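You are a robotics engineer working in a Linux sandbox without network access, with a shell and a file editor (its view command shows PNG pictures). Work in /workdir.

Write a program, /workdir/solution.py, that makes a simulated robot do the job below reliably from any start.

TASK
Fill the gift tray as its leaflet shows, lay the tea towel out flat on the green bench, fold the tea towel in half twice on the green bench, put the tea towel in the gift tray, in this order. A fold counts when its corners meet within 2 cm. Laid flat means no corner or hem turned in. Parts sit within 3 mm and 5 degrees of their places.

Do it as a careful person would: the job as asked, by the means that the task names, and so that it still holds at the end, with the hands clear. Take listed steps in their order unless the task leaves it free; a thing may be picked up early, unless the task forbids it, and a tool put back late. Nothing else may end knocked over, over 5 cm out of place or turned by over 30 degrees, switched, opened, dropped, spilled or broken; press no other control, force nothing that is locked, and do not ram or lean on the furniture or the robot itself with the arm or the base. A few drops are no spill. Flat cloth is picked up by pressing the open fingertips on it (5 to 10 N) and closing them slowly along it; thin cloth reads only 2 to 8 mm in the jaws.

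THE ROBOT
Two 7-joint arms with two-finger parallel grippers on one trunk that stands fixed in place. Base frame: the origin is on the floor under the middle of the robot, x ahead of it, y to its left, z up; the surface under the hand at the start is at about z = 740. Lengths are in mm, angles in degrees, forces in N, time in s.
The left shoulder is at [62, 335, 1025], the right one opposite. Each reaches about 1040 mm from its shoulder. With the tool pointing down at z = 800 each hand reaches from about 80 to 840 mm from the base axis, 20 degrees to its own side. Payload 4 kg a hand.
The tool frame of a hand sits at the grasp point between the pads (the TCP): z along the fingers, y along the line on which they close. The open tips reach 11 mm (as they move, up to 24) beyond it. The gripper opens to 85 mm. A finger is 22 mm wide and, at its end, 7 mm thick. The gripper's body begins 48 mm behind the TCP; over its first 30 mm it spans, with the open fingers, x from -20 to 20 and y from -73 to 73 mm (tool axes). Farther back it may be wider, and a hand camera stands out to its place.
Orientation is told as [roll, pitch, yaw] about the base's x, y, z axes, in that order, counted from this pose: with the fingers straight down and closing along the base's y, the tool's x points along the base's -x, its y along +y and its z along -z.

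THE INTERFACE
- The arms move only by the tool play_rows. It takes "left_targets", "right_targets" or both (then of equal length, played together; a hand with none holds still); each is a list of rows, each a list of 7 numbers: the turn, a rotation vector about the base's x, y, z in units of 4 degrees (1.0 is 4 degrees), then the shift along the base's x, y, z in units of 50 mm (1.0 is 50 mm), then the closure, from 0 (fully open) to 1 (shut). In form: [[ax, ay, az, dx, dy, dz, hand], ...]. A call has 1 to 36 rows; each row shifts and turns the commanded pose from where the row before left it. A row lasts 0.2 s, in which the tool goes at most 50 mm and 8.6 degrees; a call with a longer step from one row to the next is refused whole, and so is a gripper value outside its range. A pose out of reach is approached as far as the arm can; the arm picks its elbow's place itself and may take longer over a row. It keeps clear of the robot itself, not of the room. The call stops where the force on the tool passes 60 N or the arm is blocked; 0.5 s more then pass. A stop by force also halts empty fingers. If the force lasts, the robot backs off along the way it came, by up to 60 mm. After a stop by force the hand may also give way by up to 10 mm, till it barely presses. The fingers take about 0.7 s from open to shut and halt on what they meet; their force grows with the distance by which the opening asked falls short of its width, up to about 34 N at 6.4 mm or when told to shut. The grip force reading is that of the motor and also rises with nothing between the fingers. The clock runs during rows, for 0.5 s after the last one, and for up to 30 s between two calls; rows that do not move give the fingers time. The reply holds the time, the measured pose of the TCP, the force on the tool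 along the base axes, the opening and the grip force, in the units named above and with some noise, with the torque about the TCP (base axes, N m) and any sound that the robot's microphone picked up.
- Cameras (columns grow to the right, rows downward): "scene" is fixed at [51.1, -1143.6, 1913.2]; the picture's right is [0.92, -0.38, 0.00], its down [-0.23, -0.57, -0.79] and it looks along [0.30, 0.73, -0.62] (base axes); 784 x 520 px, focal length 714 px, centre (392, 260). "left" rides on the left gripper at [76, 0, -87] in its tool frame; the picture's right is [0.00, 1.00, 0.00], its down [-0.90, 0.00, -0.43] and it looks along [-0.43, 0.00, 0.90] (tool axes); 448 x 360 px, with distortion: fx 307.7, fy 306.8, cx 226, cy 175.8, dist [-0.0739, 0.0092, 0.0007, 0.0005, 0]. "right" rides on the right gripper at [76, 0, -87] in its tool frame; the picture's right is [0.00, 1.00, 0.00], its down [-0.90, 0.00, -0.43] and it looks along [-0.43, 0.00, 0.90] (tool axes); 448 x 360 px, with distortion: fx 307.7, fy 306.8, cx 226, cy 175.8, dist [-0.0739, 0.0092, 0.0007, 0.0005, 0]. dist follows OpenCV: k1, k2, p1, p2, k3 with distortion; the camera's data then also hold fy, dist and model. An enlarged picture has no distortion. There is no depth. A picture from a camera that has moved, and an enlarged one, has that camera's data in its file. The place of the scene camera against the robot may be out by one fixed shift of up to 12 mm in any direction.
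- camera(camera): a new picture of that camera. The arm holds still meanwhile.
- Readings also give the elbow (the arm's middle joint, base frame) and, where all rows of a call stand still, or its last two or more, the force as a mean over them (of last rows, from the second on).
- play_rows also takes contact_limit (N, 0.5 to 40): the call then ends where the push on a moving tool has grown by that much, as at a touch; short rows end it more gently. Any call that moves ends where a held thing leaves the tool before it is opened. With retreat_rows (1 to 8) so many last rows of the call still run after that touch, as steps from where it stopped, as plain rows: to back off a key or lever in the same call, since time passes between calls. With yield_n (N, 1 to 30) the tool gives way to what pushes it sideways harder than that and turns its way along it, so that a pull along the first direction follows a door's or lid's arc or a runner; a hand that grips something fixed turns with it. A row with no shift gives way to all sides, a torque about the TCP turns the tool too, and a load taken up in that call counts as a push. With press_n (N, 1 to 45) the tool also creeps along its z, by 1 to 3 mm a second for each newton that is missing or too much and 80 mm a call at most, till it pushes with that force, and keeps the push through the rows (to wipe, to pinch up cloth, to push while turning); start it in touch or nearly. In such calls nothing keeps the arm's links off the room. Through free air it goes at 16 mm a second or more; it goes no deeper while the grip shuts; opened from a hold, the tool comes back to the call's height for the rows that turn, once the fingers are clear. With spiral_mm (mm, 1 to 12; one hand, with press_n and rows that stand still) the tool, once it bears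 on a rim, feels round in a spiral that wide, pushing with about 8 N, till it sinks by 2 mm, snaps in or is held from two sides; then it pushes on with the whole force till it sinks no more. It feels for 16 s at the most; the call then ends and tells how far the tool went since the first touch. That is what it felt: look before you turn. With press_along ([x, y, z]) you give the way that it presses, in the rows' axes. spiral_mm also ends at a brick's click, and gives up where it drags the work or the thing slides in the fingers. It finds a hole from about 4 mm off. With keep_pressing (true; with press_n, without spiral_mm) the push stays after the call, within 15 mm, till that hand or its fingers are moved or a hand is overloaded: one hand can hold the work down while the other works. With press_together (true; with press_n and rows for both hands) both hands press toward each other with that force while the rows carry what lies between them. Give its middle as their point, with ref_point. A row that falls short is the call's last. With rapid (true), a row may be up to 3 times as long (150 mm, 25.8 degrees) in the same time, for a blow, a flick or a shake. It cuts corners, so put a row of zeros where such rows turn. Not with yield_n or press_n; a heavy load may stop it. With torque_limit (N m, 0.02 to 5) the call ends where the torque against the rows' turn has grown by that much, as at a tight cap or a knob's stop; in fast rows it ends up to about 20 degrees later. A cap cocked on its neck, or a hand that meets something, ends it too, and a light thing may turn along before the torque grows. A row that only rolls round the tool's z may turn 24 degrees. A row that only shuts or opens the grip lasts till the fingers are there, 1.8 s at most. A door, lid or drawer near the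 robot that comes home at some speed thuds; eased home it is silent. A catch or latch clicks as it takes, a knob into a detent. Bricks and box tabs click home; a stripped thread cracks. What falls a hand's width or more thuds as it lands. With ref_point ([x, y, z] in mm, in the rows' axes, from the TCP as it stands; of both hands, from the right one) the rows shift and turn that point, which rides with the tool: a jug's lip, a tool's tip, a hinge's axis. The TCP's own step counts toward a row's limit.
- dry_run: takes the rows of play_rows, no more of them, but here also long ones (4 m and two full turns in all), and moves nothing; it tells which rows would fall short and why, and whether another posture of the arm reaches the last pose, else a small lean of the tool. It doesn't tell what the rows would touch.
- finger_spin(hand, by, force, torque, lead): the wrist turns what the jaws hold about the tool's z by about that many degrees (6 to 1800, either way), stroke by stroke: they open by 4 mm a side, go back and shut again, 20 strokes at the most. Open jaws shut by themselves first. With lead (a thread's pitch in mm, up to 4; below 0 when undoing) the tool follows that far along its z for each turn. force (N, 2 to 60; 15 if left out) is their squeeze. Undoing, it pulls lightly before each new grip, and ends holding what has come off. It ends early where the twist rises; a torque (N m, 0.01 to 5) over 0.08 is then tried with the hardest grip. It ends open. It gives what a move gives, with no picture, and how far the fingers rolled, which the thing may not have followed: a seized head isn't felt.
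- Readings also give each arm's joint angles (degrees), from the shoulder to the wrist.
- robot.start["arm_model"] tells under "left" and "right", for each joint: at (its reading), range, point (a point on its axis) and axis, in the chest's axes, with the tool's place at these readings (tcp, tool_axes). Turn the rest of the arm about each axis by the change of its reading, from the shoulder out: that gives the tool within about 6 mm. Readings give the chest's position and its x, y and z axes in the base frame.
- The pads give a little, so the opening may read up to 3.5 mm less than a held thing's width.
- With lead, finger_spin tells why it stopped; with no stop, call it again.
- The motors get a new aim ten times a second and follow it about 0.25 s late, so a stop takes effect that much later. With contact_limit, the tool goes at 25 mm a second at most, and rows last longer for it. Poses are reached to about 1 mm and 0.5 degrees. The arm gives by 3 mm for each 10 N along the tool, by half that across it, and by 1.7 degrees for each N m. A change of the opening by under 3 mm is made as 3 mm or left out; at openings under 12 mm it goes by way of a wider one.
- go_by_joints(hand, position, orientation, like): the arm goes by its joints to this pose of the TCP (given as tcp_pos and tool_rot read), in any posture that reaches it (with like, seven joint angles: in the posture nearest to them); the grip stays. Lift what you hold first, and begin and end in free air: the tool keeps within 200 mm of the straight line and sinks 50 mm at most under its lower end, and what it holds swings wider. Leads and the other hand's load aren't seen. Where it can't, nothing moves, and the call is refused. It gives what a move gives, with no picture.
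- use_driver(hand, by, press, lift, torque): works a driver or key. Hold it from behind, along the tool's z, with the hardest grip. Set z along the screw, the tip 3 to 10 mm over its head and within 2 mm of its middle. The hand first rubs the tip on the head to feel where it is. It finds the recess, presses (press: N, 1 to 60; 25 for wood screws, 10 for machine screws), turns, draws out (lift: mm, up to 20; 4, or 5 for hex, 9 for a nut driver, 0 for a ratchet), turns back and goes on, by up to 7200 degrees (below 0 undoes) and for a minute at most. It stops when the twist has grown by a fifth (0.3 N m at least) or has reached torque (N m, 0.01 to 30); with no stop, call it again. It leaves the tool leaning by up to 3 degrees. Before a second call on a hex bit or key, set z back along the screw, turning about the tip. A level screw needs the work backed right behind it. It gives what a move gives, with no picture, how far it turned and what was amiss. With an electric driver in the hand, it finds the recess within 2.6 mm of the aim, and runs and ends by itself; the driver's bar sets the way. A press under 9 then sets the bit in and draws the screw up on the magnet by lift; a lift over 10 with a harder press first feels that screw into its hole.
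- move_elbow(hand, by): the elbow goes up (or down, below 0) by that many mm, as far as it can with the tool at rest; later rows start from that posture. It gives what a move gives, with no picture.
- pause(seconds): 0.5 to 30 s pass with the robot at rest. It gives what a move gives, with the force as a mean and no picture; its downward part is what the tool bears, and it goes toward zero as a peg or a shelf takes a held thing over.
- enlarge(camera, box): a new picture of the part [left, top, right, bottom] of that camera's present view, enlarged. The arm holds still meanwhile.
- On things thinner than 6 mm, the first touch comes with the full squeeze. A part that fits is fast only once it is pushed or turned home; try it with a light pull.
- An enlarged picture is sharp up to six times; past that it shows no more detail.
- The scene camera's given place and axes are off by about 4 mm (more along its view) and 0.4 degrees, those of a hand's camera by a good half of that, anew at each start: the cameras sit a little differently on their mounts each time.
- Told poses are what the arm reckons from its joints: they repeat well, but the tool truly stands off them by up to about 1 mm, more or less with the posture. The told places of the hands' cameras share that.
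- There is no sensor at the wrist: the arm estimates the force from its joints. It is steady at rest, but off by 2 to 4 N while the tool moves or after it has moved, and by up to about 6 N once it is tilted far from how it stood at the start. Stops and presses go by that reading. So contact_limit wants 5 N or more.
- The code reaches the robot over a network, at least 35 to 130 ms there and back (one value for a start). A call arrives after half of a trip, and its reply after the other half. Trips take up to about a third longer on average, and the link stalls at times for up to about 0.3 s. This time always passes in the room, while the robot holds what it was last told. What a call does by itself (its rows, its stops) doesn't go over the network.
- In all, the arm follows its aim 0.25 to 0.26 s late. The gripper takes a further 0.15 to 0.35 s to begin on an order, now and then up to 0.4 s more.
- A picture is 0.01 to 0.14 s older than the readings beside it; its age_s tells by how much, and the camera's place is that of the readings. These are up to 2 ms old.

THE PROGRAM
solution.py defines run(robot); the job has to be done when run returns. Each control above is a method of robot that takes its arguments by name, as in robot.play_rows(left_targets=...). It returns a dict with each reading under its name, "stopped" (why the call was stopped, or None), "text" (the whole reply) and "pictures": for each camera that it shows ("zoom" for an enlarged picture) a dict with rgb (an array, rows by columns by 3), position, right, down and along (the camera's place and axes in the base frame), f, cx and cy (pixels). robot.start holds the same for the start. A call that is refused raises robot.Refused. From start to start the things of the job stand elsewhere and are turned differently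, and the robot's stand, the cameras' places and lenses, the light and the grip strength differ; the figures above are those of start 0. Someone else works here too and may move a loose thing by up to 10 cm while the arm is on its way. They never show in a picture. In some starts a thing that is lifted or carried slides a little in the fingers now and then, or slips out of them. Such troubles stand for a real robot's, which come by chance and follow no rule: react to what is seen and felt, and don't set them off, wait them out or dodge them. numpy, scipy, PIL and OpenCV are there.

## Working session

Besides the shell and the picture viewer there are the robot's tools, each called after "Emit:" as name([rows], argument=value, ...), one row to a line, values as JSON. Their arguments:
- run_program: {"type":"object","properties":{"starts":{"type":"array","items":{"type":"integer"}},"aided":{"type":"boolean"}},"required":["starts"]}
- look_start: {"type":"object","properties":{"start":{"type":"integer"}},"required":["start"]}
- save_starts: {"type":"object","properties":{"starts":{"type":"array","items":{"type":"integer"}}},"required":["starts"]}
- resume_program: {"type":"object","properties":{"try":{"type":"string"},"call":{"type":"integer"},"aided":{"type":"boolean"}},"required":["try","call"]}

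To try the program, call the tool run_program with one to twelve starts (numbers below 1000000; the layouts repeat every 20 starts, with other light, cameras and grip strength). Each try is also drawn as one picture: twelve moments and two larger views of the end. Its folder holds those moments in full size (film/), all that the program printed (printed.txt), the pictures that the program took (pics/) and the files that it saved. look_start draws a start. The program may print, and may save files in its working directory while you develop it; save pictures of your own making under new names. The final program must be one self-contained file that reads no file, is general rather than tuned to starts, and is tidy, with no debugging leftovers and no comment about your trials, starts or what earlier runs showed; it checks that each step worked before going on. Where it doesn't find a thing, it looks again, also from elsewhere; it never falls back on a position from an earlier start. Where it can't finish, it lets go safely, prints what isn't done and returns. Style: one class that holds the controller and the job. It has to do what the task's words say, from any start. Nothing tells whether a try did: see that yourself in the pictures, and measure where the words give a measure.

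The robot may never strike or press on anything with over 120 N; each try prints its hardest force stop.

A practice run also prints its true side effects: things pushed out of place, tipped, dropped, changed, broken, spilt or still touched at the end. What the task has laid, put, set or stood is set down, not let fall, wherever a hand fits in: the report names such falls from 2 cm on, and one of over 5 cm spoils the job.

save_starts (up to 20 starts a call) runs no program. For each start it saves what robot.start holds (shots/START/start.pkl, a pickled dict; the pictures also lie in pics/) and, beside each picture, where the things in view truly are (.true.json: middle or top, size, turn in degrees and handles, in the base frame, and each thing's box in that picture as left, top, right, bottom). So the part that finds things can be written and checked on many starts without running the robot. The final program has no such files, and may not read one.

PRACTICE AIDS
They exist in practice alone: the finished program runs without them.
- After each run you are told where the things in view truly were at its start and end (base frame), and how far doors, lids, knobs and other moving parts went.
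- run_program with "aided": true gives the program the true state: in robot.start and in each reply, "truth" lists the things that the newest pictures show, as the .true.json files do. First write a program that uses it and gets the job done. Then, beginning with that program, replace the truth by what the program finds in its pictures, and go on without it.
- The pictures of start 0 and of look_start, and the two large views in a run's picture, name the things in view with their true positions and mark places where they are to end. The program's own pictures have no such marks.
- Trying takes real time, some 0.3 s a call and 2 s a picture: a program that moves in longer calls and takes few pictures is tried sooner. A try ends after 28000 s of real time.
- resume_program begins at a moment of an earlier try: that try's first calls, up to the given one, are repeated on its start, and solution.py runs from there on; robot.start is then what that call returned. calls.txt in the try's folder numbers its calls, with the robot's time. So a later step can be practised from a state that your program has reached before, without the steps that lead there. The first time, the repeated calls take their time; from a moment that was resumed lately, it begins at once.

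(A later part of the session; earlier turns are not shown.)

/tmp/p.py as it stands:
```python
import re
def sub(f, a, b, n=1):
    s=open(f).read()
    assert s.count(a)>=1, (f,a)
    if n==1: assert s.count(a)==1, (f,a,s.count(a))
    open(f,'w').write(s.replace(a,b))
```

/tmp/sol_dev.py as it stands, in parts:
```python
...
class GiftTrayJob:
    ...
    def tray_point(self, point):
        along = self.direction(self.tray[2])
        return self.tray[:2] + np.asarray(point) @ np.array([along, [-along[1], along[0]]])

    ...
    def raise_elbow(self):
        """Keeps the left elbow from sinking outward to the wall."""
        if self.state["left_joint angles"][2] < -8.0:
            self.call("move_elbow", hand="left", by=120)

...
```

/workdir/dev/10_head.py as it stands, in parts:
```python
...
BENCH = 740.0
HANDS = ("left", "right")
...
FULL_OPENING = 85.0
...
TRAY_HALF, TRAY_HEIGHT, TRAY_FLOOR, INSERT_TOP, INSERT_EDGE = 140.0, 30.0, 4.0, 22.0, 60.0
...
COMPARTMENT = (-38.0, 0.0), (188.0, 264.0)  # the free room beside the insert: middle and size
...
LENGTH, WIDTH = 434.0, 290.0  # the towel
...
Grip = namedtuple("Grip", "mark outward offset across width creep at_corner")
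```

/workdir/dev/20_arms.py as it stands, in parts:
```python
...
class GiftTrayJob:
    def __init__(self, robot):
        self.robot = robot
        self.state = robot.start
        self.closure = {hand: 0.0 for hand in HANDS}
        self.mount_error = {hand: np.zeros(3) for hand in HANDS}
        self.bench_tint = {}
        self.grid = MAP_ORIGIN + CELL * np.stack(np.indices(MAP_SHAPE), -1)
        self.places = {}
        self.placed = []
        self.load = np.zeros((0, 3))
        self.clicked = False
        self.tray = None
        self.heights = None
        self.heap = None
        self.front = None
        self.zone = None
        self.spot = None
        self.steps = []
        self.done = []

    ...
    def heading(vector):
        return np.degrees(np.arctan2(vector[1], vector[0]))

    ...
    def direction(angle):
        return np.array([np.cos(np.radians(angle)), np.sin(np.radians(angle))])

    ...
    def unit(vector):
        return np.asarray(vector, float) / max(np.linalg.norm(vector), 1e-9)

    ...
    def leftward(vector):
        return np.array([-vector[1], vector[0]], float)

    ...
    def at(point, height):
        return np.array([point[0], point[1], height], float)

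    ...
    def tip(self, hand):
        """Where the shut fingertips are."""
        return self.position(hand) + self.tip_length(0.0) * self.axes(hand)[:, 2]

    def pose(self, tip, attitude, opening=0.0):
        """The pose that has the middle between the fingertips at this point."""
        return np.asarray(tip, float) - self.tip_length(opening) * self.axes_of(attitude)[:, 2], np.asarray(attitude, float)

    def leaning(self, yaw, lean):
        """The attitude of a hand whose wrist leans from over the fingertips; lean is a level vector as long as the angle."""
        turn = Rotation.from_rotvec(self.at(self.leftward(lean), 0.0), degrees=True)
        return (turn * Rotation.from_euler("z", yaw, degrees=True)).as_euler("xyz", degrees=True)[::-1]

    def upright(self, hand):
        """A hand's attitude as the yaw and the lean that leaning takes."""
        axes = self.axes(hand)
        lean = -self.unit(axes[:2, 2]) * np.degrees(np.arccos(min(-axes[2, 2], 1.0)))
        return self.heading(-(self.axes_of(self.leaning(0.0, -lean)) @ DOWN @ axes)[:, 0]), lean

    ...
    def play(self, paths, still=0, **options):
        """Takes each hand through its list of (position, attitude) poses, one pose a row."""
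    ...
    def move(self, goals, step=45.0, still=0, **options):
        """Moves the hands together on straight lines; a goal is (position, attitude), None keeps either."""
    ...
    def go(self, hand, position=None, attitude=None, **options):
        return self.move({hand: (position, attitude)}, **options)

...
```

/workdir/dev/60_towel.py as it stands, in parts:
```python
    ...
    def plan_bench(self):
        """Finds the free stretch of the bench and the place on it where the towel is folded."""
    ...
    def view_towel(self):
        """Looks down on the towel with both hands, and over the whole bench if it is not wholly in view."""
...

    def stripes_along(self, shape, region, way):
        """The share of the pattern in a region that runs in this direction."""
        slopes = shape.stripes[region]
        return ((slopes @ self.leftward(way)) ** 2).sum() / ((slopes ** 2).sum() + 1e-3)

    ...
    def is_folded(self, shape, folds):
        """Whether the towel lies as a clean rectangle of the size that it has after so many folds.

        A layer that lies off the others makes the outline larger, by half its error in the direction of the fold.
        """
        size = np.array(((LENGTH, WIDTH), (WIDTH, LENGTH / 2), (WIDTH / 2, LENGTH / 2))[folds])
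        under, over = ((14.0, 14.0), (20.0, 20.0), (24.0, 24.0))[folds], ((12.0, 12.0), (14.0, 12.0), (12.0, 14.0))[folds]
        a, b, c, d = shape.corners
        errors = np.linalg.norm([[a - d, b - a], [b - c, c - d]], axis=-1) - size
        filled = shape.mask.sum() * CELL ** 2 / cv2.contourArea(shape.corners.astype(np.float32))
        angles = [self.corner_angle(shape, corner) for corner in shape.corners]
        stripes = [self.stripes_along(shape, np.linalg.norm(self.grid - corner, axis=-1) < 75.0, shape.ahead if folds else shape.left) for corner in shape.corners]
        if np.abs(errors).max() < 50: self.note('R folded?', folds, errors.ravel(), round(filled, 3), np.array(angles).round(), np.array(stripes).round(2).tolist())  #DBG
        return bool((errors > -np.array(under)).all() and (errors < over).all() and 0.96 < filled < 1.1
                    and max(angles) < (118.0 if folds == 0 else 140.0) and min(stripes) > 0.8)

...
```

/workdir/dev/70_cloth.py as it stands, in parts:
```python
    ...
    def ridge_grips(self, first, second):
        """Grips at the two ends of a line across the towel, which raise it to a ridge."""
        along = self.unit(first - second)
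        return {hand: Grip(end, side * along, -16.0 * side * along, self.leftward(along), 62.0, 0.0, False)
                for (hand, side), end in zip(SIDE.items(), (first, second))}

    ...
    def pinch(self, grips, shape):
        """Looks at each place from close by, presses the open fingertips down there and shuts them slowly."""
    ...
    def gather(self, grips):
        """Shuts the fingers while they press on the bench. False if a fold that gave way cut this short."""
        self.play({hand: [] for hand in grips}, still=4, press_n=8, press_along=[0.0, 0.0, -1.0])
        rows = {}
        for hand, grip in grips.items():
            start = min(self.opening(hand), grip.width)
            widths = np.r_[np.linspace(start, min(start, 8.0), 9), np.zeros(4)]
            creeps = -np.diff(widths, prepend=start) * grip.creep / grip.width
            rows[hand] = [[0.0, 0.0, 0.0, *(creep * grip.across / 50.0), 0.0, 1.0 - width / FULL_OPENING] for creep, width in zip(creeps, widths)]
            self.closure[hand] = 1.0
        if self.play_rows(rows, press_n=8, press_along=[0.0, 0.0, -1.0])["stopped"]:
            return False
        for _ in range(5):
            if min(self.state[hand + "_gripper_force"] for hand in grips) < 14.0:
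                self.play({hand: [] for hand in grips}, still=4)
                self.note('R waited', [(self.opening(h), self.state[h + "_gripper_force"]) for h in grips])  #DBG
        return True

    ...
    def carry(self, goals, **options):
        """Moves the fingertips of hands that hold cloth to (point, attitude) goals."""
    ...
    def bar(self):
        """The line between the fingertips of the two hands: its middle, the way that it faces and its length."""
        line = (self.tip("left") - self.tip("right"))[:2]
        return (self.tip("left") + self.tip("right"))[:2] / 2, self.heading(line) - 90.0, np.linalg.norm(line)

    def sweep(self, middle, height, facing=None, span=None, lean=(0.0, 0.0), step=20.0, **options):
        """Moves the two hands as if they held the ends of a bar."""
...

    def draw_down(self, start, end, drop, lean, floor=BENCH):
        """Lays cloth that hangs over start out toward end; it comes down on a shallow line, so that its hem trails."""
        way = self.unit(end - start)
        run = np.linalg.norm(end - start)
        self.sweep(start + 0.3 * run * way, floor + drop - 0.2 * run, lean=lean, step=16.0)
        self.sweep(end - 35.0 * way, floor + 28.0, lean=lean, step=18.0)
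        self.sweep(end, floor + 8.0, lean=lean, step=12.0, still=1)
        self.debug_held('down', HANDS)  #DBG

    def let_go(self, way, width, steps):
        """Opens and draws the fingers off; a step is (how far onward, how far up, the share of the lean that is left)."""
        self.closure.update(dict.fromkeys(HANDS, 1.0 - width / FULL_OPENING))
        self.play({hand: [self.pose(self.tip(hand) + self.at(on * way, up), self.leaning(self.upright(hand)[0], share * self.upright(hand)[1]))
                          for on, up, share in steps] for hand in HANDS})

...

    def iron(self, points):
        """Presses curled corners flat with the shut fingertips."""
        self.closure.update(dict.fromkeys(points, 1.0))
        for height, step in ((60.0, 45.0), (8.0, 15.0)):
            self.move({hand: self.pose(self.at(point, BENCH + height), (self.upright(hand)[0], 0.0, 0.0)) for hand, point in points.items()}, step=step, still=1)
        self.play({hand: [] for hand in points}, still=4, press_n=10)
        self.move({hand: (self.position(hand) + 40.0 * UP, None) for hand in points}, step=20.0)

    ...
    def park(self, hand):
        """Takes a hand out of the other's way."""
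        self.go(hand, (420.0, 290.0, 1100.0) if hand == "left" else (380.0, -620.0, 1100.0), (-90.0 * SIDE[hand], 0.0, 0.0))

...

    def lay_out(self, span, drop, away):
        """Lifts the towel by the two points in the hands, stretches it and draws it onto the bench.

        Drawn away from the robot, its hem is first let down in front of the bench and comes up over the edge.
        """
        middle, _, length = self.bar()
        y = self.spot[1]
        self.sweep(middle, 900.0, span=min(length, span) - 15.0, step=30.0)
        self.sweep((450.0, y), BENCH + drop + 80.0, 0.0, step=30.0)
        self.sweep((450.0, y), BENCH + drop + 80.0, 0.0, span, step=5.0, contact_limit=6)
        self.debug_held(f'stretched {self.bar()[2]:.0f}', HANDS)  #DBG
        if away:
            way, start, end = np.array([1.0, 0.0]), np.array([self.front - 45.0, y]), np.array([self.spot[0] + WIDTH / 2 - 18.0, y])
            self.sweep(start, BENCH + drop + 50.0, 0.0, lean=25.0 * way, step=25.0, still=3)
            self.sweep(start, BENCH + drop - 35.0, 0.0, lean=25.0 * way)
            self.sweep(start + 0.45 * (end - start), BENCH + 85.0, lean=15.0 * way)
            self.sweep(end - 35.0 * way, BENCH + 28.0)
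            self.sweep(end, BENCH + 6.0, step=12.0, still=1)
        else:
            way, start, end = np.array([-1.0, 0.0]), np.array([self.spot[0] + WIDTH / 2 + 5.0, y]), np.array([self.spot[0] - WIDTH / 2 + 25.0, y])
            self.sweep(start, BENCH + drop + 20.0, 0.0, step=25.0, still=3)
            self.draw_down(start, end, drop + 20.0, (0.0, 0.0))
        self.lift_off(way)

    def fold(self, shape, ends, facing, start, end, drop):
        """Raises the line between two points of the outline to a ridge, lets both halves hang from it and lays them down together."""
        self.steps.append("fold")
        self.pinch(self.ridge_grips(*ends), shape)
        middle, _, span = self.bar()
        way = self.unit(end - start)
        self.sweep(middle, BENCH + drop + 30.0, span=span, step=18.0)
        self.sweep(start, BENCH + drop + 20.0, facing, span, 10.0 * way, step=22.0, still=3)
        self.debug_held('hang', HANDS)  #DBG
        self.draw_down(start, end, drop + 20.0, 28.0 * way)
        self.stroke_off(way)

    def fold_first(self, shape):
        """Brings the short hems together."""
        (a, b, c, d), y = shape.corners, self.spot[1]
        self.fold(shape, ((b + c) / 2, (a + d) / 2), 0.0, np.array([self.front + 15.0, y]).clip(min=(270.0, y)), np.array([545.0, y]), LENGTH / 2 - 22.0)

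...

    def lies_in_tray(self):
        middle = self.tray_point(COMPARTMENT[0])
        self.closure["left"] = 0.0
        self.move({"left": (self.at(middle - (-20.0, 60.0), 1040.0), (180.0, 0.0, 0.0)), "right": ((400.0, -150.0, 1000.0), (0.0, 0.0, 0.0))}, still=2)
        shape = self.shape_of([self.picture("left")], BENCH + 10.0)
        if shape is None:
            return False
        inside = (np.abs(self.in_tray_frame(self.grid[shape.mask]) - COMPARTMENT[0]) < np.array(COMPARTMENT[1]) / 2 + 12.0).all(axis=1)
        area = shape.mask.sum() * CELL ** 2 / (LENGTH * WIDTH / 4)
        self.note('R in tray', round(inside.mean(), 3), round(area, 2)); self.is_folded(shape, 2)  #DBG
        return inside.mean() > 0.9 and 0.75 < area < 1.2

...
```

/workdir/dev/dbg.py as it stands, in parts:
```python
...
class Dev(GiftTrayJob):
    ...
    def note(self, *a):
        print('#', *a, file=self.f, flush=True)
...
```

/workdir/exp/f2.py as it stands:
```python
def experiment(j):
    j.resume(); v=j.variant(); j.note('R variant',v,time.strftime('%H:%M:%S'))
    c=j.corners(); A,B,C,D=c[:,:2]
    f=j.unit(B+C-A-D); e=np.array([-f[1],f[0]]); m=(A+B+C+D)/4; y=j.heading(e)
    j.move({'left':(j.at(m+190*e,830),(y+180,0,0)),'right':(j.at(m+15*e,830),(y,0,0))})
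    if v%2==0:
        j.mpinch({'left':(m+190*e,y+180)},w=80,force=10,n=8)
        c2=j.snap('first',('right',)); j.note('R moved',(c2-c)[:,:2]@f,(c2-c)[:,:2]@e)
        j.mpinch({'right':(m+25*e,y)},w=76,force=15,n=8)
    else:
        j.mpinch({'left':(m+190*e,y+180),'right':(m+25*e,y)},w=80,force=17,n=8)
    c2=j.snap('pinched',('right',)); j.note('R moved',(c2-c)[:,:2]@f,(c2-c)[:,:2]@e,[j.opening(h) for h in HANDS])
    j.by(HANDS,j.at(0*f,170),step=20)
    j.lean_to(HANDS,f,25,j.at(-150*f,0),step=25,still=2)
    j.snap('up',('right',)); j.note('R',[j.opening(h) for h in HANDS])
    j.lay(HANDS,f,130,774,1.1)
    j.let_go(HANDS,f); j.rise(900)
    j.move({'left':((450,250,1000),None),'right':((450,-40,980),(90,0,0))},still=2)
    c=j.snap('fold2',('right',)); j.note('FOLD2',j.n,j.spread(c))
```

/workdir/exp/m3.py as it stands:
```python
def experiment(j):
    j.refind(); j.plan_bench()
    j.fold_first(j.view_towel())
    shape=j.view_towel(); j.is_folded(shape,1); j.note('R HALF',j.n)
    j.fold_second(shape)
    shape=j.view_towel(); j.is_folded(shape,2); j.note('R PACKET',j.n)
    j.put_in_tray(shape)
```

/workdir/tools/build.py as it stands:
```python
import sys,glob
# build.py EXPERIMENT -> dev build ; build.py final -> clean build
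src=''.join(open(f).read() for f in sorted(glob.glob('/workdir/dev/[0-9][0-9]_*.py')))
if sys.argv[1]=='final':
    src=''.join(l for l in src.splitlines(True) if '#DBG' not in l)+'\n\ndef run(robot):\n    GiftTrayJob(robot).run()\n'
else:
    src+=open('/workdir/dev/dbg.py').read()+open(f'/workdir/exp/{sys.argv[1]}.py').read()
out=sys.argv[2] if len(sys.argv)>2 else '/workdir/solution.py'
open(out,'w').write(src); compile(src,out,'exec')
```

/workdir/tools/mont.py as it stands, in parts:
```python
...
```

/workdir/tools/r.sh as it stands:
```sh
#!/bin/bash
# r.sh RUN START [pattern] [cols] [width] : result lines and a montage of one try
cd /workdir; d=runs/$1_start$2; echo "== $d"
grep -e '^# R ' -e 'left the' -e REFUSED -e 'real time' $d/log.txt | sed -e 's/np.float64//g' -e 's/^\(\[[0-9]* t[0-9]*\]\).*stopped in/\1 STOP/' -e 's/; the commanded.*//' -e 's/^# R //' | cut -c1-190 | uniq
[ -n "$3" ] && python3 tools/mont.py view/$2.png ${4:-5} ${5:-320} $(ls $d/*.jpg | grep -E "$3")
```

View /workdir/view/7.png

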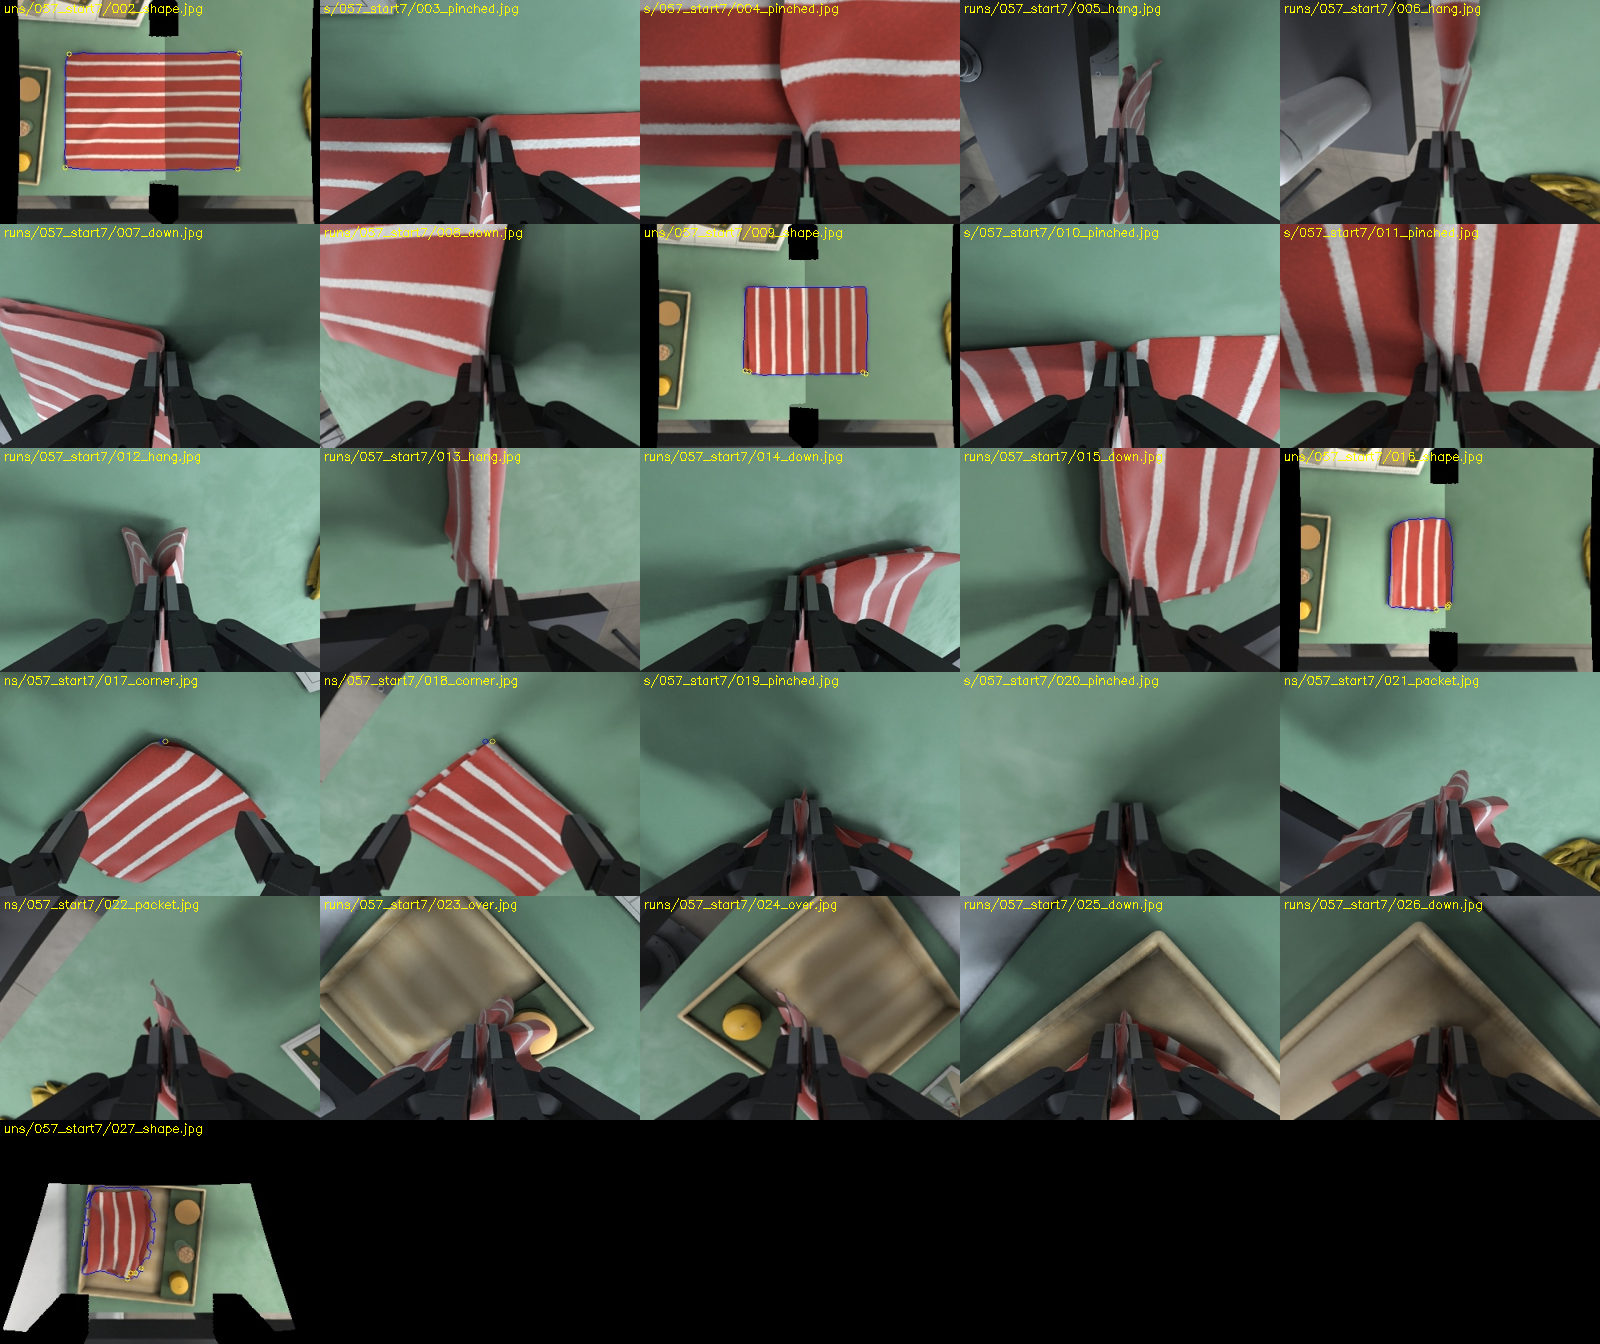

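```bash
cd /workdir; cat > /tmp/e.py <<'EOF'
exec(open('/tmp/p.py').read())
s=open('dev/70_cloth.py').read()
a=s.index('    def draw_down('); b=s.index('    def let_go(')
s=s[:a]+'''    def draw_away(self, drop, near, lean):
        """Lets hanging cloth down in front of the bench and draws it up over the edge, till its hem lies at x = near."""
        y, end = self.spot[1], near + drop
        self.sweep((self.front - 40.0, y), BENCH + drop + 30.0, 0.0, lean=(25.0, 0.0), step=25.0, still=2)
        self.sweep((self.front - 40.0, y), BENCH + drop - 40.0, 0.0, lean=(25.0, 0.0))
        self.debug_held('edge', HANDS)  #DBG
        self.sweep((self.front + 0.4 * drop, y), BENCH + 0.45 * drop, lean=(20.0, 0.0))
        self.sweep((end - 35.0, y), BENCH + 28.0, lean=(lean, 0.0))
        self.sweep((end, y), BENCH + 7.0, lean=(lean, 0.0), step=12.0, still=1)
        self.debug_held('down', HANDS)  #DBG

    def draw_toward(self, drop, far):
        """Lays hanging cloth out toward the robot; it comes down on a shallow line, so that its hem trails."""
        y, end = self.spot[1], far - drop
        self.sweep((far + 5.0, y), BENCH + drop + 20.0, 0.0, step=25.0, still=3)
        self.sweep((far - 0.3 * drop, y), BENCH + 0.8 * drop + 20.0, step=16.0)
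        self.sweep((end + 35.0, y), BENCH + 28.0, step=18.0)
        self.sweep((end, y), BENCH + 7.0, step=12.0, still=1)
        self.debug_held('down', HANDS)  #DBG

'''+s[b:]
a=s.index('    def let_go('); b=s.index('    def iron(')
s=s[:a]+'''    def let_go(self, hands, way, width, steps):
        """Opens and draws the fingers off; a step is (how far onward, how far up, the share of the lean that is left)."""
        self.closure.update(dict.fromkeys(hands, 1.0 - width / FULL_OPENING))
        self.play({hand: [self.pose(self.tip(hand) + self.at(on * way, up), self.leaning(self.upright(hand)[0], share * self.upright(hand)[1]))
                          for on, up, share in steps] for hand in hands})

    def stroke_off(self, hands, way):
        """Lets go of a ridge and strokes it over, so that it falls onward."""
        self.let_go(hands, way, 14.0, [(0, 1, 1.0), (0, 2, 1.0), (0, 3, 1.0), (0, 4, 1.0)])
        self.let_go(hands, way, 20.0, [(6, 3, 0.95), (14, 7, 0.85), (24, 13, 0.75), (35, 23, 0.65), (45, 40, 0.5), (45, 65, 0.35)])

    def lift_off(self, way):
        """Lets go of a hem where it lies."""
        self.let_go(HANDS, way, 38.0, [(0, 0, 1.0), (0, 1, 1.0), (0, 2, 1.0), (0, 3, 1.0), (4, 10, 1.0), (12, 25, 1.0), (20, 45, 1.0), (20, 70, 1.0)])

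'''+s[b:]
a=s.index('    def lay_out('); b=s.index('    def lies_in_tray(')
s=s[:a]+'''    def lay_out(self, span, drop, away):
        """Lifts the towel by the two points in the hands, stretches it and draws it onto the bench."""
        middle, _, length = self.bar()
        y = self.spot[1]
        self.sweep(middle, 900.0, span=min(length, span) - 15.0, step=30.0)
        self.sweep((450.0, y), BENCH + drop + 80.0, 0.0, step=30.0)
        self.sweep((450.0, y), BENCH + drop + 80.0, 0.0, span, step=5.0, contact_limit=6)
        self.debug_held(f'stretched {self.bar()[2]:.0f}', HANDS)  #DBG
        if away:
            self.draw_away(drop, self.spot[0] + WIDTH / 2 - 18.0 - drop, 0.0)
        else:
            self.draw_toward(drop, self.spot[0] + WIDTH / 2)
        self.lift_off(np.array([1.0 if away else -1.0, 0.0]))

    def fold(self, shape, size):
        """Raises the middle line between the left and the right half to a ridge, lets both hang and lays them down together.

        The ridge ends on the far side, and what was the far side ends on the left.
        """
        self.steps.append("fold")
        a, b, c, d = self.squared(shape)
        self.pinch(self.ridge_grips((b + c) / 2, (a + d) / 2), shape)
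        middle, _, span = self.bar()
        drop = size / 2 - 22.0
        self.sweep(middle, BENCH + drop + 40.0, span=span, step=18.0)
        self.sweep((380.0, self.spot[1]), BENCH + drop + 40.0, 0.0, span, step=22.0)
        self.debug_held('hang', HANDS)  #DBG
        self.draw_away(drop, self.spot[0] - WIDTH / 2 + 40.0, 28.0)
        self.stroke_off(HANDS, np.array([1.0, 0.0]))

    def fold_first(self, shape):
        self.fold(shape, LENGTH)

    def fold_second(self, shape):
        self.fold(shape, WIDTH)

    def put_in_tray(self, shape, width=50.0, gap=8.0, creep=0.5, part=0.5):
        """Takes the packet by the back of its first fold and draws it over the tray's near rim into the free room."""
        self.steps.append("tray")
        a, b, _, _ = self.squared(shape)
        inward = -shape.left
        self.park("right")
        self.pinch({"left": Grip(a + part * (b - a), -inward, (width / 2 - gap) * inward, inward, width, creep * width, False)}, shape)
        way = self.direction(self.tray[2] + 90.0)
        way *= np.sign(way[0])
        drop, held = LENGTH / 2 - (width - gap), self.tip("left")
        yaw = self.upright("left")[0] + self.heading(way) - self.heading(shape.left)
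        middle = self.tray_point(COMPARTMENT[0]) + (0.5 - part) * WIDTH / 2 * self.leftward(way) * -1.0
        rim = self.at(middle - (TRAY_HALF - 4.0) * way, BENCH + TRAY_HEIGHT)
        self.carry({"left": (held + self.at(0.3 * drop * inward, 0.6 * drop), None)}, step=18.0)
        self.carry({"left": (held + self.at(0.6 * drop * inward, drop + 30.0), None)}, step=18.0)
        self.debug_held('packet', ['left'])  #DBG
        self.carry({"left": (self.at(held, BENCH + drop + 120.0), None)}, step=25.0)
        self.carry({"left": (self.at(rim[:2] + 20.0 * way, BENCH + drop + 120.0), self.leaning(yaw, 20.0 * way))}, step=25.0)
        self.raise_elbow()
        self.carry({"left": (self.at(rim[:2] - 25.0 * way, BENCH + drop + 60.0), None)}, step=20.0, still=3)
        for angle in (100.0, 70.0, 45.0, 20.0):
            point = rim + (drop - 22.0) * self.at(np.cos(np.radians(angle)) * way, np.sin(np.radians(angle)))
            self.carry({"left": (point, None)}, step=16.0)
            if angle > 90: self.debug_held('rim', ['left'])  #DBG
        self.carry({"left": (self.at(middle + (drop - LENGTH / 4 + 3.0) * way, BENCH + TRAY_FLOOR + 12.0), None)}, step=12.0, still=1)
        self.debug_held('down', ['left'])  #DBG
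        self.stroke_off(["left"], way)
        return self.lies_in_tray()

'''+s[b:]
s=s.replace('''        self.move({"left": (self.at(middle - (-20.0, 60.0), 1040.0), (180.0, 0.0, 0.0)), "right": ((400.0, -150.0, 1000.0), (0.0, 0.0, 0.0))}, still=2)
''','''        self.go("left", self.at(middle + (0.0, -10.0), 1000.0), (90.0, 0.0, 0.0), still=2)
''')
s=s.replace("self.leftward(along), 62.0, 0.0, False)","self.leftward(along), self.ridge, 0.0, False)")
open('dev/70_cloth.py','w').write(s)
sub('dev/60_towel.py','''    def stripes_along(''','''    def squared(self, shape):
        """The corners in which straight lines along the outline's sides meet; a curled tip does not shift them."""
        corners = shape.corners.copy()
        for ends in ([0, 1], [1, 2], [2, 3], [3, 0]):
            first, second = shape.corners[ends]
            side = second - first
            normal = self.leftward(self.unit(side))
            along, off = (shape.points - first) @ side / (side @ side), (shape.points - first) @ normal
            keep = (np.abs(along - 0.5) < 0.4) & (np.abs(off) < 25.0)
            corners[ends] += np.outer(np.polyval(np.polyfit(along[keep], off[keep], 1), [0.0, 1.0]), normal)
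        self.note('R squared', corners.round().astype(int).tolist())  #DBG
        return corners

    def stripes_along(''')
EOF
python3 /tmp/e.py
cat > exp/m4.py <<'EOF'
def experiment(j):
    v=j.variant(); j.shots=1
    j.ridge=(62,48,62,48)[v%4]
    opts=[dict(),dict(width=64.0),dict(width=44.0,part=0.4),dict(width=56.0,creep=0.25)][v%4]
    j.note('R variant',v,j.ridge,opts)
    j.refind(); j.plan_bench()
    j.fold_first(j.view_towel())
    shape=j.view_towel(); j.is_folded(shape,1); j.note('R HALF',j.n)
    j.fold_second(shape)
    shape=j.view_towel(); j.is_folded(shape,2); j.note('R PACKET',j.n)
    j.put_in_tray(shape,**opts)
EOF
sed -i 's/        self.spot = None/        self.spot = None\n        self.ridge = 62.0/' dev/10_head.py
python3 - <<'EOF'
exec(open('/tmp/p.py').read())
sub('/workdir/dev/60_towel.py','(WIDTH / 2, LENGTH / 2))[folds])','(LENGTH / 2, WIDTH / 2))[folds])')
sub('/workdir/dev/60_towel.py','shape.ahead if folds else shape.left)','shape.ahead if folds == 1 else shape.left)')
sub('/workdir/dev/60_towel.py','(14.0, 12.0), (12.0, 14.0))[folds]','(14.0, 12.0), (14.0, 12.0))[folds]')
sub('/workdir/dev/70_cloth.py','''        for _ in range(5):
            if min(''','''        for _ in range(2):
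            if min(''')
EOF
rm -rf tmp_v/*; python3 tools/build.py m4; python3 tools/check.py
```

```text
undefined attrs set()
unused methods {'run', 'iron'}
unused attrs set()
unused local first play_rows
unused local parts move
unused local shift move
unused local target set_opening
unused local steps set_opening
unused local corners develop
unused local side develop
unused local plane calibrate
unused local pixels sample
unused local half outline
unused local tip outline
unused local back outline
unused local radius outline
unused local merit plan_part
unused local across insert_part
unused local along hem_grips
unused local along ridge_grips
unused local here sweep
unused local goal sweep
unused local count sweep
unused local side sweep
unused local height iron
unused local over free_hands
unused globals {'json'}
```

Emit:
resume_program(try="runs/015_start7", call=294, aided=true)

```text
start 7: the program ran to its end; ended at 421 s after 30 calls; force stops 0; side effects: gift towel is still touched; picture: runs/058_start7/film.png
truly, at the start (base frame, mm): gift tray middle [419.0, 304.0, 755.0], turned -96.0 degrees; candle tin middle [538.0, 96.0, 761.0], turned -69.0 degrees; match jar middle [608.0, 135.0, 769.0], turned -74.0 degrees; beeswax votive middle [452.0, 69.0, 765.0], turned 117.0 degrees; tin lid middle [286.0, 15.0, 746.0], turned -87.0 degrees; jar cork middle [370.0, 39.0, 751.0], turned 32.0 degrees; tea towel middle [380.0, -123.0, 761.0], its own corners [[476.0, -21.0, 751.0], [485.0, -76.0, 746.0], [312.0, -248.0, 741.0], [407.0, -42.0, 762.0]], 21% lying open; green bench top [588.0, -244.0, 740.0], turned -90.0 degrees; gift tray top [422.0, 342.0, 744.0], turned -96.0 degrees; gift tray leaflet middle [761.0,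 136.0, 873.0], turned -94.0 degrees
truly, at the end (base frame, mm): gift tray middle [419.0, 304.0, 755.0], turned -96.0 degrees; candle tin middle [491.0, 201.0, 769.0], turned -69.0 degrees; match jar middle [406.0, 209.0, 777.0], turned -74.0 degrees; beeswax votive middle [325.0, 217.0, 773.0], turned 117.0 degrees; tin lid middle [491.0, 201.0, 787.0], turned -87.0 degrees; jar cork middle [406.0, 209.0, 808.0], turned 32.0 degrees; tea towel middle [451.0, -102.0, 751.0], its own corners [[313.0, 95.0, 741.0], [601.0, 65.0, 747.0], [604.0, -279.0, 741.0], [313.0, -295.0, 741.0]], 86% lying open; green bench top [588.0, -244.0, 740.0], turned -90.0 degrees; gift tray top [423.0, 342.0, 744.0], turned -96.0 degrees; gift tray leaflet middle [761.0, 136.0, 873.0], turned -94.0 degrees
CRASH ~~^^^^^^^^^^^^^^^^^^^^^^^^^^^^^^^^^^^^^^^^^^^^^^^^^^^
  File "solution.py", line 1080, in sweep
    self.check_hold(HANDS)
    ~~~~~~~~~~~~~~~^^^^^^^
  File "solution.py", line 1050, in check_hold
    raise Failed("the towel is not in the fingers")
<run_path>.Failed: the towel is not in the fingers
```

Emit:
resume_program(try="runs/015_start7", call=294, aided=true)

```text
start 7: the program ran to its end; ended at 552 s after 108 calls; force stops 0; side effects: none; picture: runs/059_start7/film.png
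truly, at the start (base frame, mm): gift tray middle [419.0, 304.0, 755.0], turned -96.0 degrees; candle tin middle [538.0, 96.0, 761.0], turned -69.0 degrees; match jar middle [608.0, 135.0, 769.0], turned -74.0 degrees; beeswax votive middle [452.0, 69.0, 765.0], turned 117.0 degrees; tin lid middle [286.0, 15.0, 746.0], turned -87.0 degrees; jar cork middle [370.0, 39.0, 751.0], turned 32.0 degrees; tea towel middle [380.0, -123.0, 761.0], its own corners [[476.0, -21.0, 751.0], [485.0, -76.0, 746.0], [312.0, -248.0, 741.0], [407.0, -42.0, 762.0]], 21% lying open; green bench top [588.0, -244.0, 740.0], turned -90.0 degrees; gift tray top [422.0, 342.0, 744.0], turned -96.0 degrees; gift tray leaflet middle [761.0, 136.0, 873.0], turned -94.0 degrees
truly, at the end (base frame, mm): gift tray middle [419.0, 304.0, 755.0], turned -96.0 degrees; candle tin middle [491.0, 201.0, 769.0], turned -69.0 degrees; match jar middle [406.0, 209.0, 777.0], turned -74.0 degrees; beeswax votive middle [325.0, 217.0, 773.0], turned 117.0 degrees; tin lid middle [491.0, 201.0, 787.0], turned -87.0 degrees; jar cork middle [406.0, 209.0, 808.0], turned 32.0 degrees; tea towel middle [438.0, 329.0, 760.0], its own corners [[301.0, 370.0, 752.0], [337.0, 385.0, 745.0], [427.0, 437.0, 750.0], [384.0, 316.0, 748.0]], 30% lying open; gift tray top [423.0, 342.0, 744.0], turned -96.0 degrees; yellow t-shirt middle [472.0, -568.0, 775.0], its own corners (two of the hem, then the upper outer ends) [[392.0, -564.0, 743.0], [468.0, -546.0, 742.0], [490.0, -667.0, 741.0], [412.0, -496.0, 743.0]], the middle of its top edge [565.0, -621.0, 742.0], 17% lying open; folded yellow t-shirt middle [460.0, -835.0, 771.0], turned -89.0 degrees; folded yellow t-shirt middle [457.0, -832.0, 750.0], turned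 -91.0 degrees; gift tray leaflet middle [761.0, 136.0, 873.0], turned -94.0 degrees
```

```bash
cd /workdir; for r in 058 059; do tools/r.sh $r 7; done
```

```text
== runs/058_start7
variant 0 62 {}
zone ((-468.0), (144.0)) [ 445. -133.]
view TRUE [[301,116,741],[584,106,747],[586,-319,741],[297,-315,741]] open 0.98 top 750 d [283,289,431,425,520,510]
squared [[296, 115], [584, 113], [585, -323], [297, -317]]
waited [(2.4, 23.8), (7.6, 2.4)]
waited [(2.4, 23.9), (7.6, 2.5)]
pinched 29 [2.4, 7.6] [[570, -106, 741], [313, -101, 742]] TRUE [[299,97,741],[589,82,747],[586,-300,741],[294,-293,741]] open 0.89 top 759 d [290,292,390,382,490,477]
[30 t421] STOP row 4 (right hand): the held thing left the tool
# real time 96
== runs/059_start7
variant 1 48 {'width': 64.0}
zone ((-468.0), (144.0)) [ 445. -133.]
view TRUE [[301,116,741],[584,106,747],[586,-319,741],[297,-315,741]] open 0.98 top 750 d [283,289,431,425,520,510]
squared [[296, 115], [584, 113], [585, -323], [296, -317]]
pinched 27 [2.9, 2.9] [[569, -106, 742], [313, -100, 742]] TRUE [[299,98,741],[589,83,747],[586,-300,741],[295,-295,741]] open 0.9 top 759 d [290,291,393,383,491,479]
hang 30 [2.9, 2.9] [[380, -6, 976], [380, -261, 974]] TRUE [[382,-280,774],[355,3,784],[387,16,778],[379,-271,774]] open 0.07 top 993 d [284,287,9,35,296,275]
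edge 33 [2.9, 2.9] [[198, -6, 895], [198, -261, 895]] TRUE [[191,-282,699],[177,5,705],[209,14,696],[185,-271,694]] open 0.1 top 910 d [287,286,13,34,297,276]
down 37 [2.9, 2.9] [[536, -5, 747], [535, -261, 746]] TRUE [[335,-283,741],[342,9,749],[338,17,746],[334,-277,741]] open 0.51 top 761 d [292,294,6,9,300,286]
view TRUE [[335,-284,741],[342,9,749],[338,17,746],[334,-277,741]] open 0.52 top 751 d [293,294,7,9,301,286]
folded? 1 [10.  -5.7  4.  -6.2] 1.04 [116. 106. 109. 104.] [0.99, 1.0, 1.0, 1.0]
HALF 43
squared [[334, 20], [549, 13], [547, -286], [336, -285]]
pinched 52 [2.9, 2.9] [[533, -138, 742], [352, -133, 742]] TRUE [[336,-263,742],[350,-9,749],[352,12,745],[338,-269,741]] open 0.46 top 764 d [254,281,6,21,275,260]
hang 55 [2.4, 2.4] [[380, -43, 903], [380, -223, 901]] TRUE [[397,-236,774],[374,-230,774],[320,-68,741],[467,-162,752]] open 0.15 top 921 d [24,175,104,174,188,117]
edge 58 [2.4, 2.4] [[198, -43, 823], [198, -222, 823]] TRUE [[215,-219,701],[179,-229,699],[250,-111,680],[307,-144,741]] open 0.19 top 840 d [37,90,125,139,115,159]
down 62 [2.4, 2.4] [[463, -43, 748], [463, -223, 747]] TRUE [[335,-226,741],[337,-232,749],[245,-107,741],[401,-173,742]] open 0.32 top 776 d [10,169,85,155,149,87]
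view TRUE [[334,-226,741],[336,-232,748],[244,-110,741],[401,-173,744]] open 0.33 top 776 d [9,169,85,153,147,88]
folded? 2 [  4.5  17.9 -15.7  -5.8] 1.288 [166. 167. 100. 121.] [0.73, 0.98, 0.99, 0.99]
PACKET 82
squared [[275, 10], [476, -34], [477, -238], [349, -232]]
pinched 91 [7.6] [[377, -68, 745]] TRUE [[333,-223,741],[336,-229,747],[246,-115,741],[406,-177,742]] open 0.28 top 787 d [9,172,86,145,139,87]
packet 94 [6.0] [[377, -165, 936]] TRUE [[372,-164,741],[357,-219,770],[279,-148,855],[398,-145,792]] open 0.11 top 977 d [64,135,60,135,148,87]
rim 99 [4.8] [[265, 357, 907]] TRUE [[231,363,741],[207,374,748],[296,433,817],[276,342,757]] open 0.12 top 944 d [27,111,52,127,122,77]
down 104 [5.2] [[479, 334, 756]] TRUE [[295,368,749],[315,381,748],[427,436,755],[381,316,751]] open 0.26 top 794 d [24,129,101,125,149,93]
view TRUE [[301,370,752],[337,385,745],[427,437,750],[384,316,748]] open 0.3 top 792 d [40,128,99,104,143,84]
in tray 1.0 1.25
# real time 600
```

```bash
cd /workdir; ls -l --time-style=full-iso runs/058_start7/log.txt runs/059_start7/log.txt runs/058_start7/001* runs/059_start7/001* runs/059_start7/film.png; cat runs/058_start7/calls.txt | tail -12 | cut -c1-200; grep -A12 '^\[21 ' runs/058_start7/log.txt | cut -c1-420; grep -A16 '^\[23 ' runs/057_start7/log.txt | cut -c1-330
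```

```text
-rw-r--r-- 1 agent agent 2909281 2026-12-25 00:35:35.701889127 +0000 runs/058_start7/001_survey.pkl
-rw-r--r-- 1 agent agent    5022 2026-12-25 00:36:45.029851387 +0000 runs/058_start7/log.txt
-rw-r--r-- 1 agent agent 2909281 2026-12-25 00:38:43.228550629 +0000 runs/059_start7/001_survey.pkl
-rw-r--r-- 1 agent agent 1133798 1970-01-01 00:00:00.000000000 +0000 runs/059_start7/film.png
-rw-r--r-- 1 agent agent   14946 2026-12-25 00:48:17.789820276 +0000 runs/059_start7/log.txt
313 400.2 s play_rows
314 401.7 s play_rows
315 401.8 s camera
316 401.9 s camera
317 403.5 s play_rows
318 404.7 s play_rows
319 406.0 s play_rows
320 417.1 s play_rows
321 418.5 s play_rows
322 419.8 s play_rows
323 419.8 s camera
324 421.1 s play_rows
[23 t404]  L p[566.5 -105.6 792.6] a[179 0 0] F[3.1 -0.1 1.1] o61.9 g0.0 j3=17 j7=-32 ey=60 R p[316.2 -100.0 793.0] a[179 0 0] F[0.8 -1.6 0.5] o62.4 g0.0 j3=2 j7=-40 ey=-188 
[24 t405]  L p[567.3 -105.7 763.8] a[179 0 0] F[1.7 -0.9 -0.2] o61.9 g0.0 j3=17 j7=-32 ey=56 R p[316.0 -100.8 763.6] a[179 0 0] F[-1.1 -0.9 0.8] o62.4 g0.0 j3=2 j7=-40 ey=-168 
[25 t406] {'press_n': 8, 'press_along': [0.0, 0.0, -1.0]} L p[568.2 -106.8 759.7] a[179 0 0] F[0.5 0.3 7.5] o62.4 g1.1 j3=17 j7=-32 ey=55 R p[316.2 -100.6 759.6] a[179 0 0] F[-0.6 -0.7 8.5] o62.8 g1.5 j3=2 j7=-40 ey=-166 
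[26 t416] {'press_n': 8, 'press_along': [0.0, 0.0, -1.0]} L p[569.8 -106.5 765.7] a[179 0 0] F[0.2 0.0 7.9] o5.2 g2.7 j3=17 j7=-32 ey=56 R p[316.9 -100.4 765.5] a[179 0 0] F[-2.3 -1.3 8.4] o2.4 g17.0 j3=2 j7=-39 ey=-173 
[27 t417]  L p[569.8 -106.5 765.7] a[179 0 0] F[0.2 0.0 7.9] o5.2 g2.2 j3=17 j7=-32 ey=56 R p[316.9 -100.4 765.5] a[179 0 0] F[-2.3 -1.5 8.3] o2.4 g17.4 j3=2 j7=-39 ey=-173 
# R waited [(5.2, 2.2), (2.4, 17.4)]
[28 t418]  L p[569.8 -106.5 765.7] a[179 0 0] F[0.2 0.0 7.9] o5.2 g2.8 j3=17 j7=-32 ey=56 R p[316.9 -100.4 765.5] a[179 0 0] F[-2.4 -1.4 8.4] o2.4 g17.2 j3=2 j7=-39 ey=-173 
# R waited [(5.2, 2.8), (2.4, 17.2)]
[29 t420]  L p[569.8 -106.5 765.7] a[179 0 0] F[0.2 -0.1 7.9] o5.2 g2.6 j3=17 j7=-32 ey=56 R p[316.9 -100.4 765.5] a[179 0 0] F[-2.3 -1.2 8.5] o2.4 g17.1 j3=2 j7=-39 ey=-173 
# R waited [(5.2, 2.6), (2.4, 17.1)]
[30 t421]  L p[569.8 -106.5 765.7] a[179 0 0] F[0.1 -0.1 7.9] o5.2 g2.5 j3=17 j7=-32 ey=56 R p[316.9 -100.4 765.5] a[179 0 0] F[-2.5 -1.2 8.3] o2.4 g16.9 j3=2 j7=-39 ey=-173 
# R waited [(5.2, 2.5), (2.4, 16.9)]
[31 t422]  L p[569.8 -106.5 765.7] a[179 0 0] F[0.1 0.0 7.9] o5.2 g2.2 j3=17 j7=-32 ey=56 R p[316.9 -100.4 765.5] a[179 0 0] F[-2.3 -1.3 8.5] o2.4 g17.5 j3=2 j7=-39 ey=-173 
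# R waited [(5.2, 2.2), (2.4, 17.5)]
# saved 003_pinched
# saved 004_pinched
# R pinched 33 [5.2, 2.4] [[570, -107, 742], [317, -100, 741]] TRUE [[300,98,741],[589,80,747],[586,-301,741],[295,-295,741]] open 0.89 top 759 d [290,291,393,381,491,477]
```

```bash
cd /workdir; tail -22 runs/058_start7/log.txt | cut -c1-420; python3 - <<'EOF'
import re,glob
# all pinch results across runs: opening and force after the press-close call
n=0;bad=0
for f in sorted(glob.glob('runs/0[45]*/log.txt')):
    L=open(f).read().split('\n'); prev=None; out=[]
    for l in L:
        if "'press_n': 8" in l and 'spiral' not in l:
            m=re.findall(r'([LR]) p\[[^\]]*\] a\[[^\]]*\] F\[[^\]]*\] o([\d.]+) g([\d.]+)',l)
            if m and all(float(o)<20 for _,o,_ in m): out+= [f'{h}{o}/{g}' for h,o,g in m]
    if out: print(f[5:18],' '.join(out))
EOF
```

```text
[30 t421]  L p[568.2 -104.1 827.8] a[180 0 0] F[0.0 -0.5 0.0] o2.4 g23.2 j3=17 j7=-33 ey=68 R p[312.6 -102.3 831.3] a[179 0 0] F[-1.5 -1.4 0.7] o0.0 g12.2 j3=2 j7=-42 ey=-215 stopped in row 4 (right hand): the held thing left the tool; the commanded pose is now the measured one
# Traceback (most recent call last):
  File "solution.py", line 1360, in run
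    try: experiment(j)
         ~~~~~~~~~~^^^
  File "solution.py", line 1435, in experiment
    j.fold_first(j.view_towel())
    ~~~~~~~~~~~~^^^^^^^^^^^^^^^^
  File "solution.py", line 1258, in fold_first
    self.fold(shape, LENGTH)
    ~~~~~~~~~^^^^^^^^^^^^^^^
  File "solution.py", line 1251, in fold
    self.sweep(middle, BENCH + drop + 40.0, span=span, step=18.0)
    ~~~~~~~~~~^^^^^^^^^^^^^^^^^^^^^^^^^^^^^^^^^^^^^^^^^^^^^^^^^^^
  File "solution.py", line 1080, in sweep
    self.check_hold(HANDS)
    ~~~~~~~~~~~~~~~^^^^^^^
  File "solution.py", line 1050, in check_hold
    raise Failed("the towel is not in the fingers")
<run_path>.Failed: the towel is not in the fingers

# real time 96
040_start7/lo L7.9/24.5
041_start7/lo L2.4/10.8
042_start7/lo L7.9/6.9
043_start7/lo L7.9/3.1
045_start7/lo L7.6/4.8
046_start7/lo L6.0/19.4
048_start7/lo L2.9/7.3
049_start7/lo L7.9/5.8
050_start7/lo L7.6/5.7
051_start7/lo L7.9/3.9
052_start7/lo L3.6/19.3
053_start7/lo R1.9/22.5 L10.8/22.5 R7.6/5.2 L12.0/19.6 R2.4/24.5 L2.4/24.4 R4.0/24.8
054_start1/lo R1.9/24.5 L2.4/27.8 L14.4/24.0 R2.4/27.3 L7.6/4.6 R1.9/24.7 L2.4/27.6 R2.9/24.3 L8.8/5.9 R2.9/7.3 R3.1/27.7 L4.8/3.5 R7.2/23.2 L6.5/4.1 R11.5/26.2 R12.8/26.6 L14.4/27.9 R2.4/27.9 L6.0/3.0 R5.5/3.5
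054_start12/l R2.0/44.2 L2.9/40.5 L3.2/43.4 R2.3/43.1 L2.3/44.3 R2.3/40.9 L2.3/37.0 R12.1/41.5 L12.1/42.2 R2.3/17.7 R2.3/44.7 L2.3/44.5 L2.9/44.9 R1.6/38.6
054_start3/lo R2.9/13.0 L3.1/17.0 R13.2/24.6 L11.3/26.5 R2.9/18.0 L4.1/21.2 R1.9/17.6 L6.5/17.5 L2.4/10.4 R2.4/11.7 L1.9/26.9 R1.9/10.7 L1.9/8.4 R1.9/13.3 L1.9/14.8 R4.1/9.3 L3.1/26.7 R4.8/24.1 L5.3/5.6
054_start9/lo R2.4/37.2 R2.4/35.4 L3.2/30.7 L3.2/37.1 R7.2/4.9 L7.6/5.1 R2.0/23.5 L2.4/18.8 R1.6/29.6 L8.0/3.3 R2.4/23.9 L2.4/35.6 R4.0/37.3 L2.4/26.7 R12.8/33.3 L8.0/2.8 L2.4/33.1 R11.6/30.7
055_start7/lo L2.4/24.3 R2.4/24.9
056_start7/lo L2.4/24.1 R2.9/16.3 R9.2/24.7
057_start7/lo L5.2/2.7 R2.4/17.0 L2.4/21.5 R6.0/4.4 L5.5/18.5 R4.8/16.1
058_start7/lo L2.4/23.8 R7.6/2.8
059_start7/lo L2.9/16.5 R2.9/16.5 L2.9/16.0 R2.9/17.5 L7.6/16.9
```

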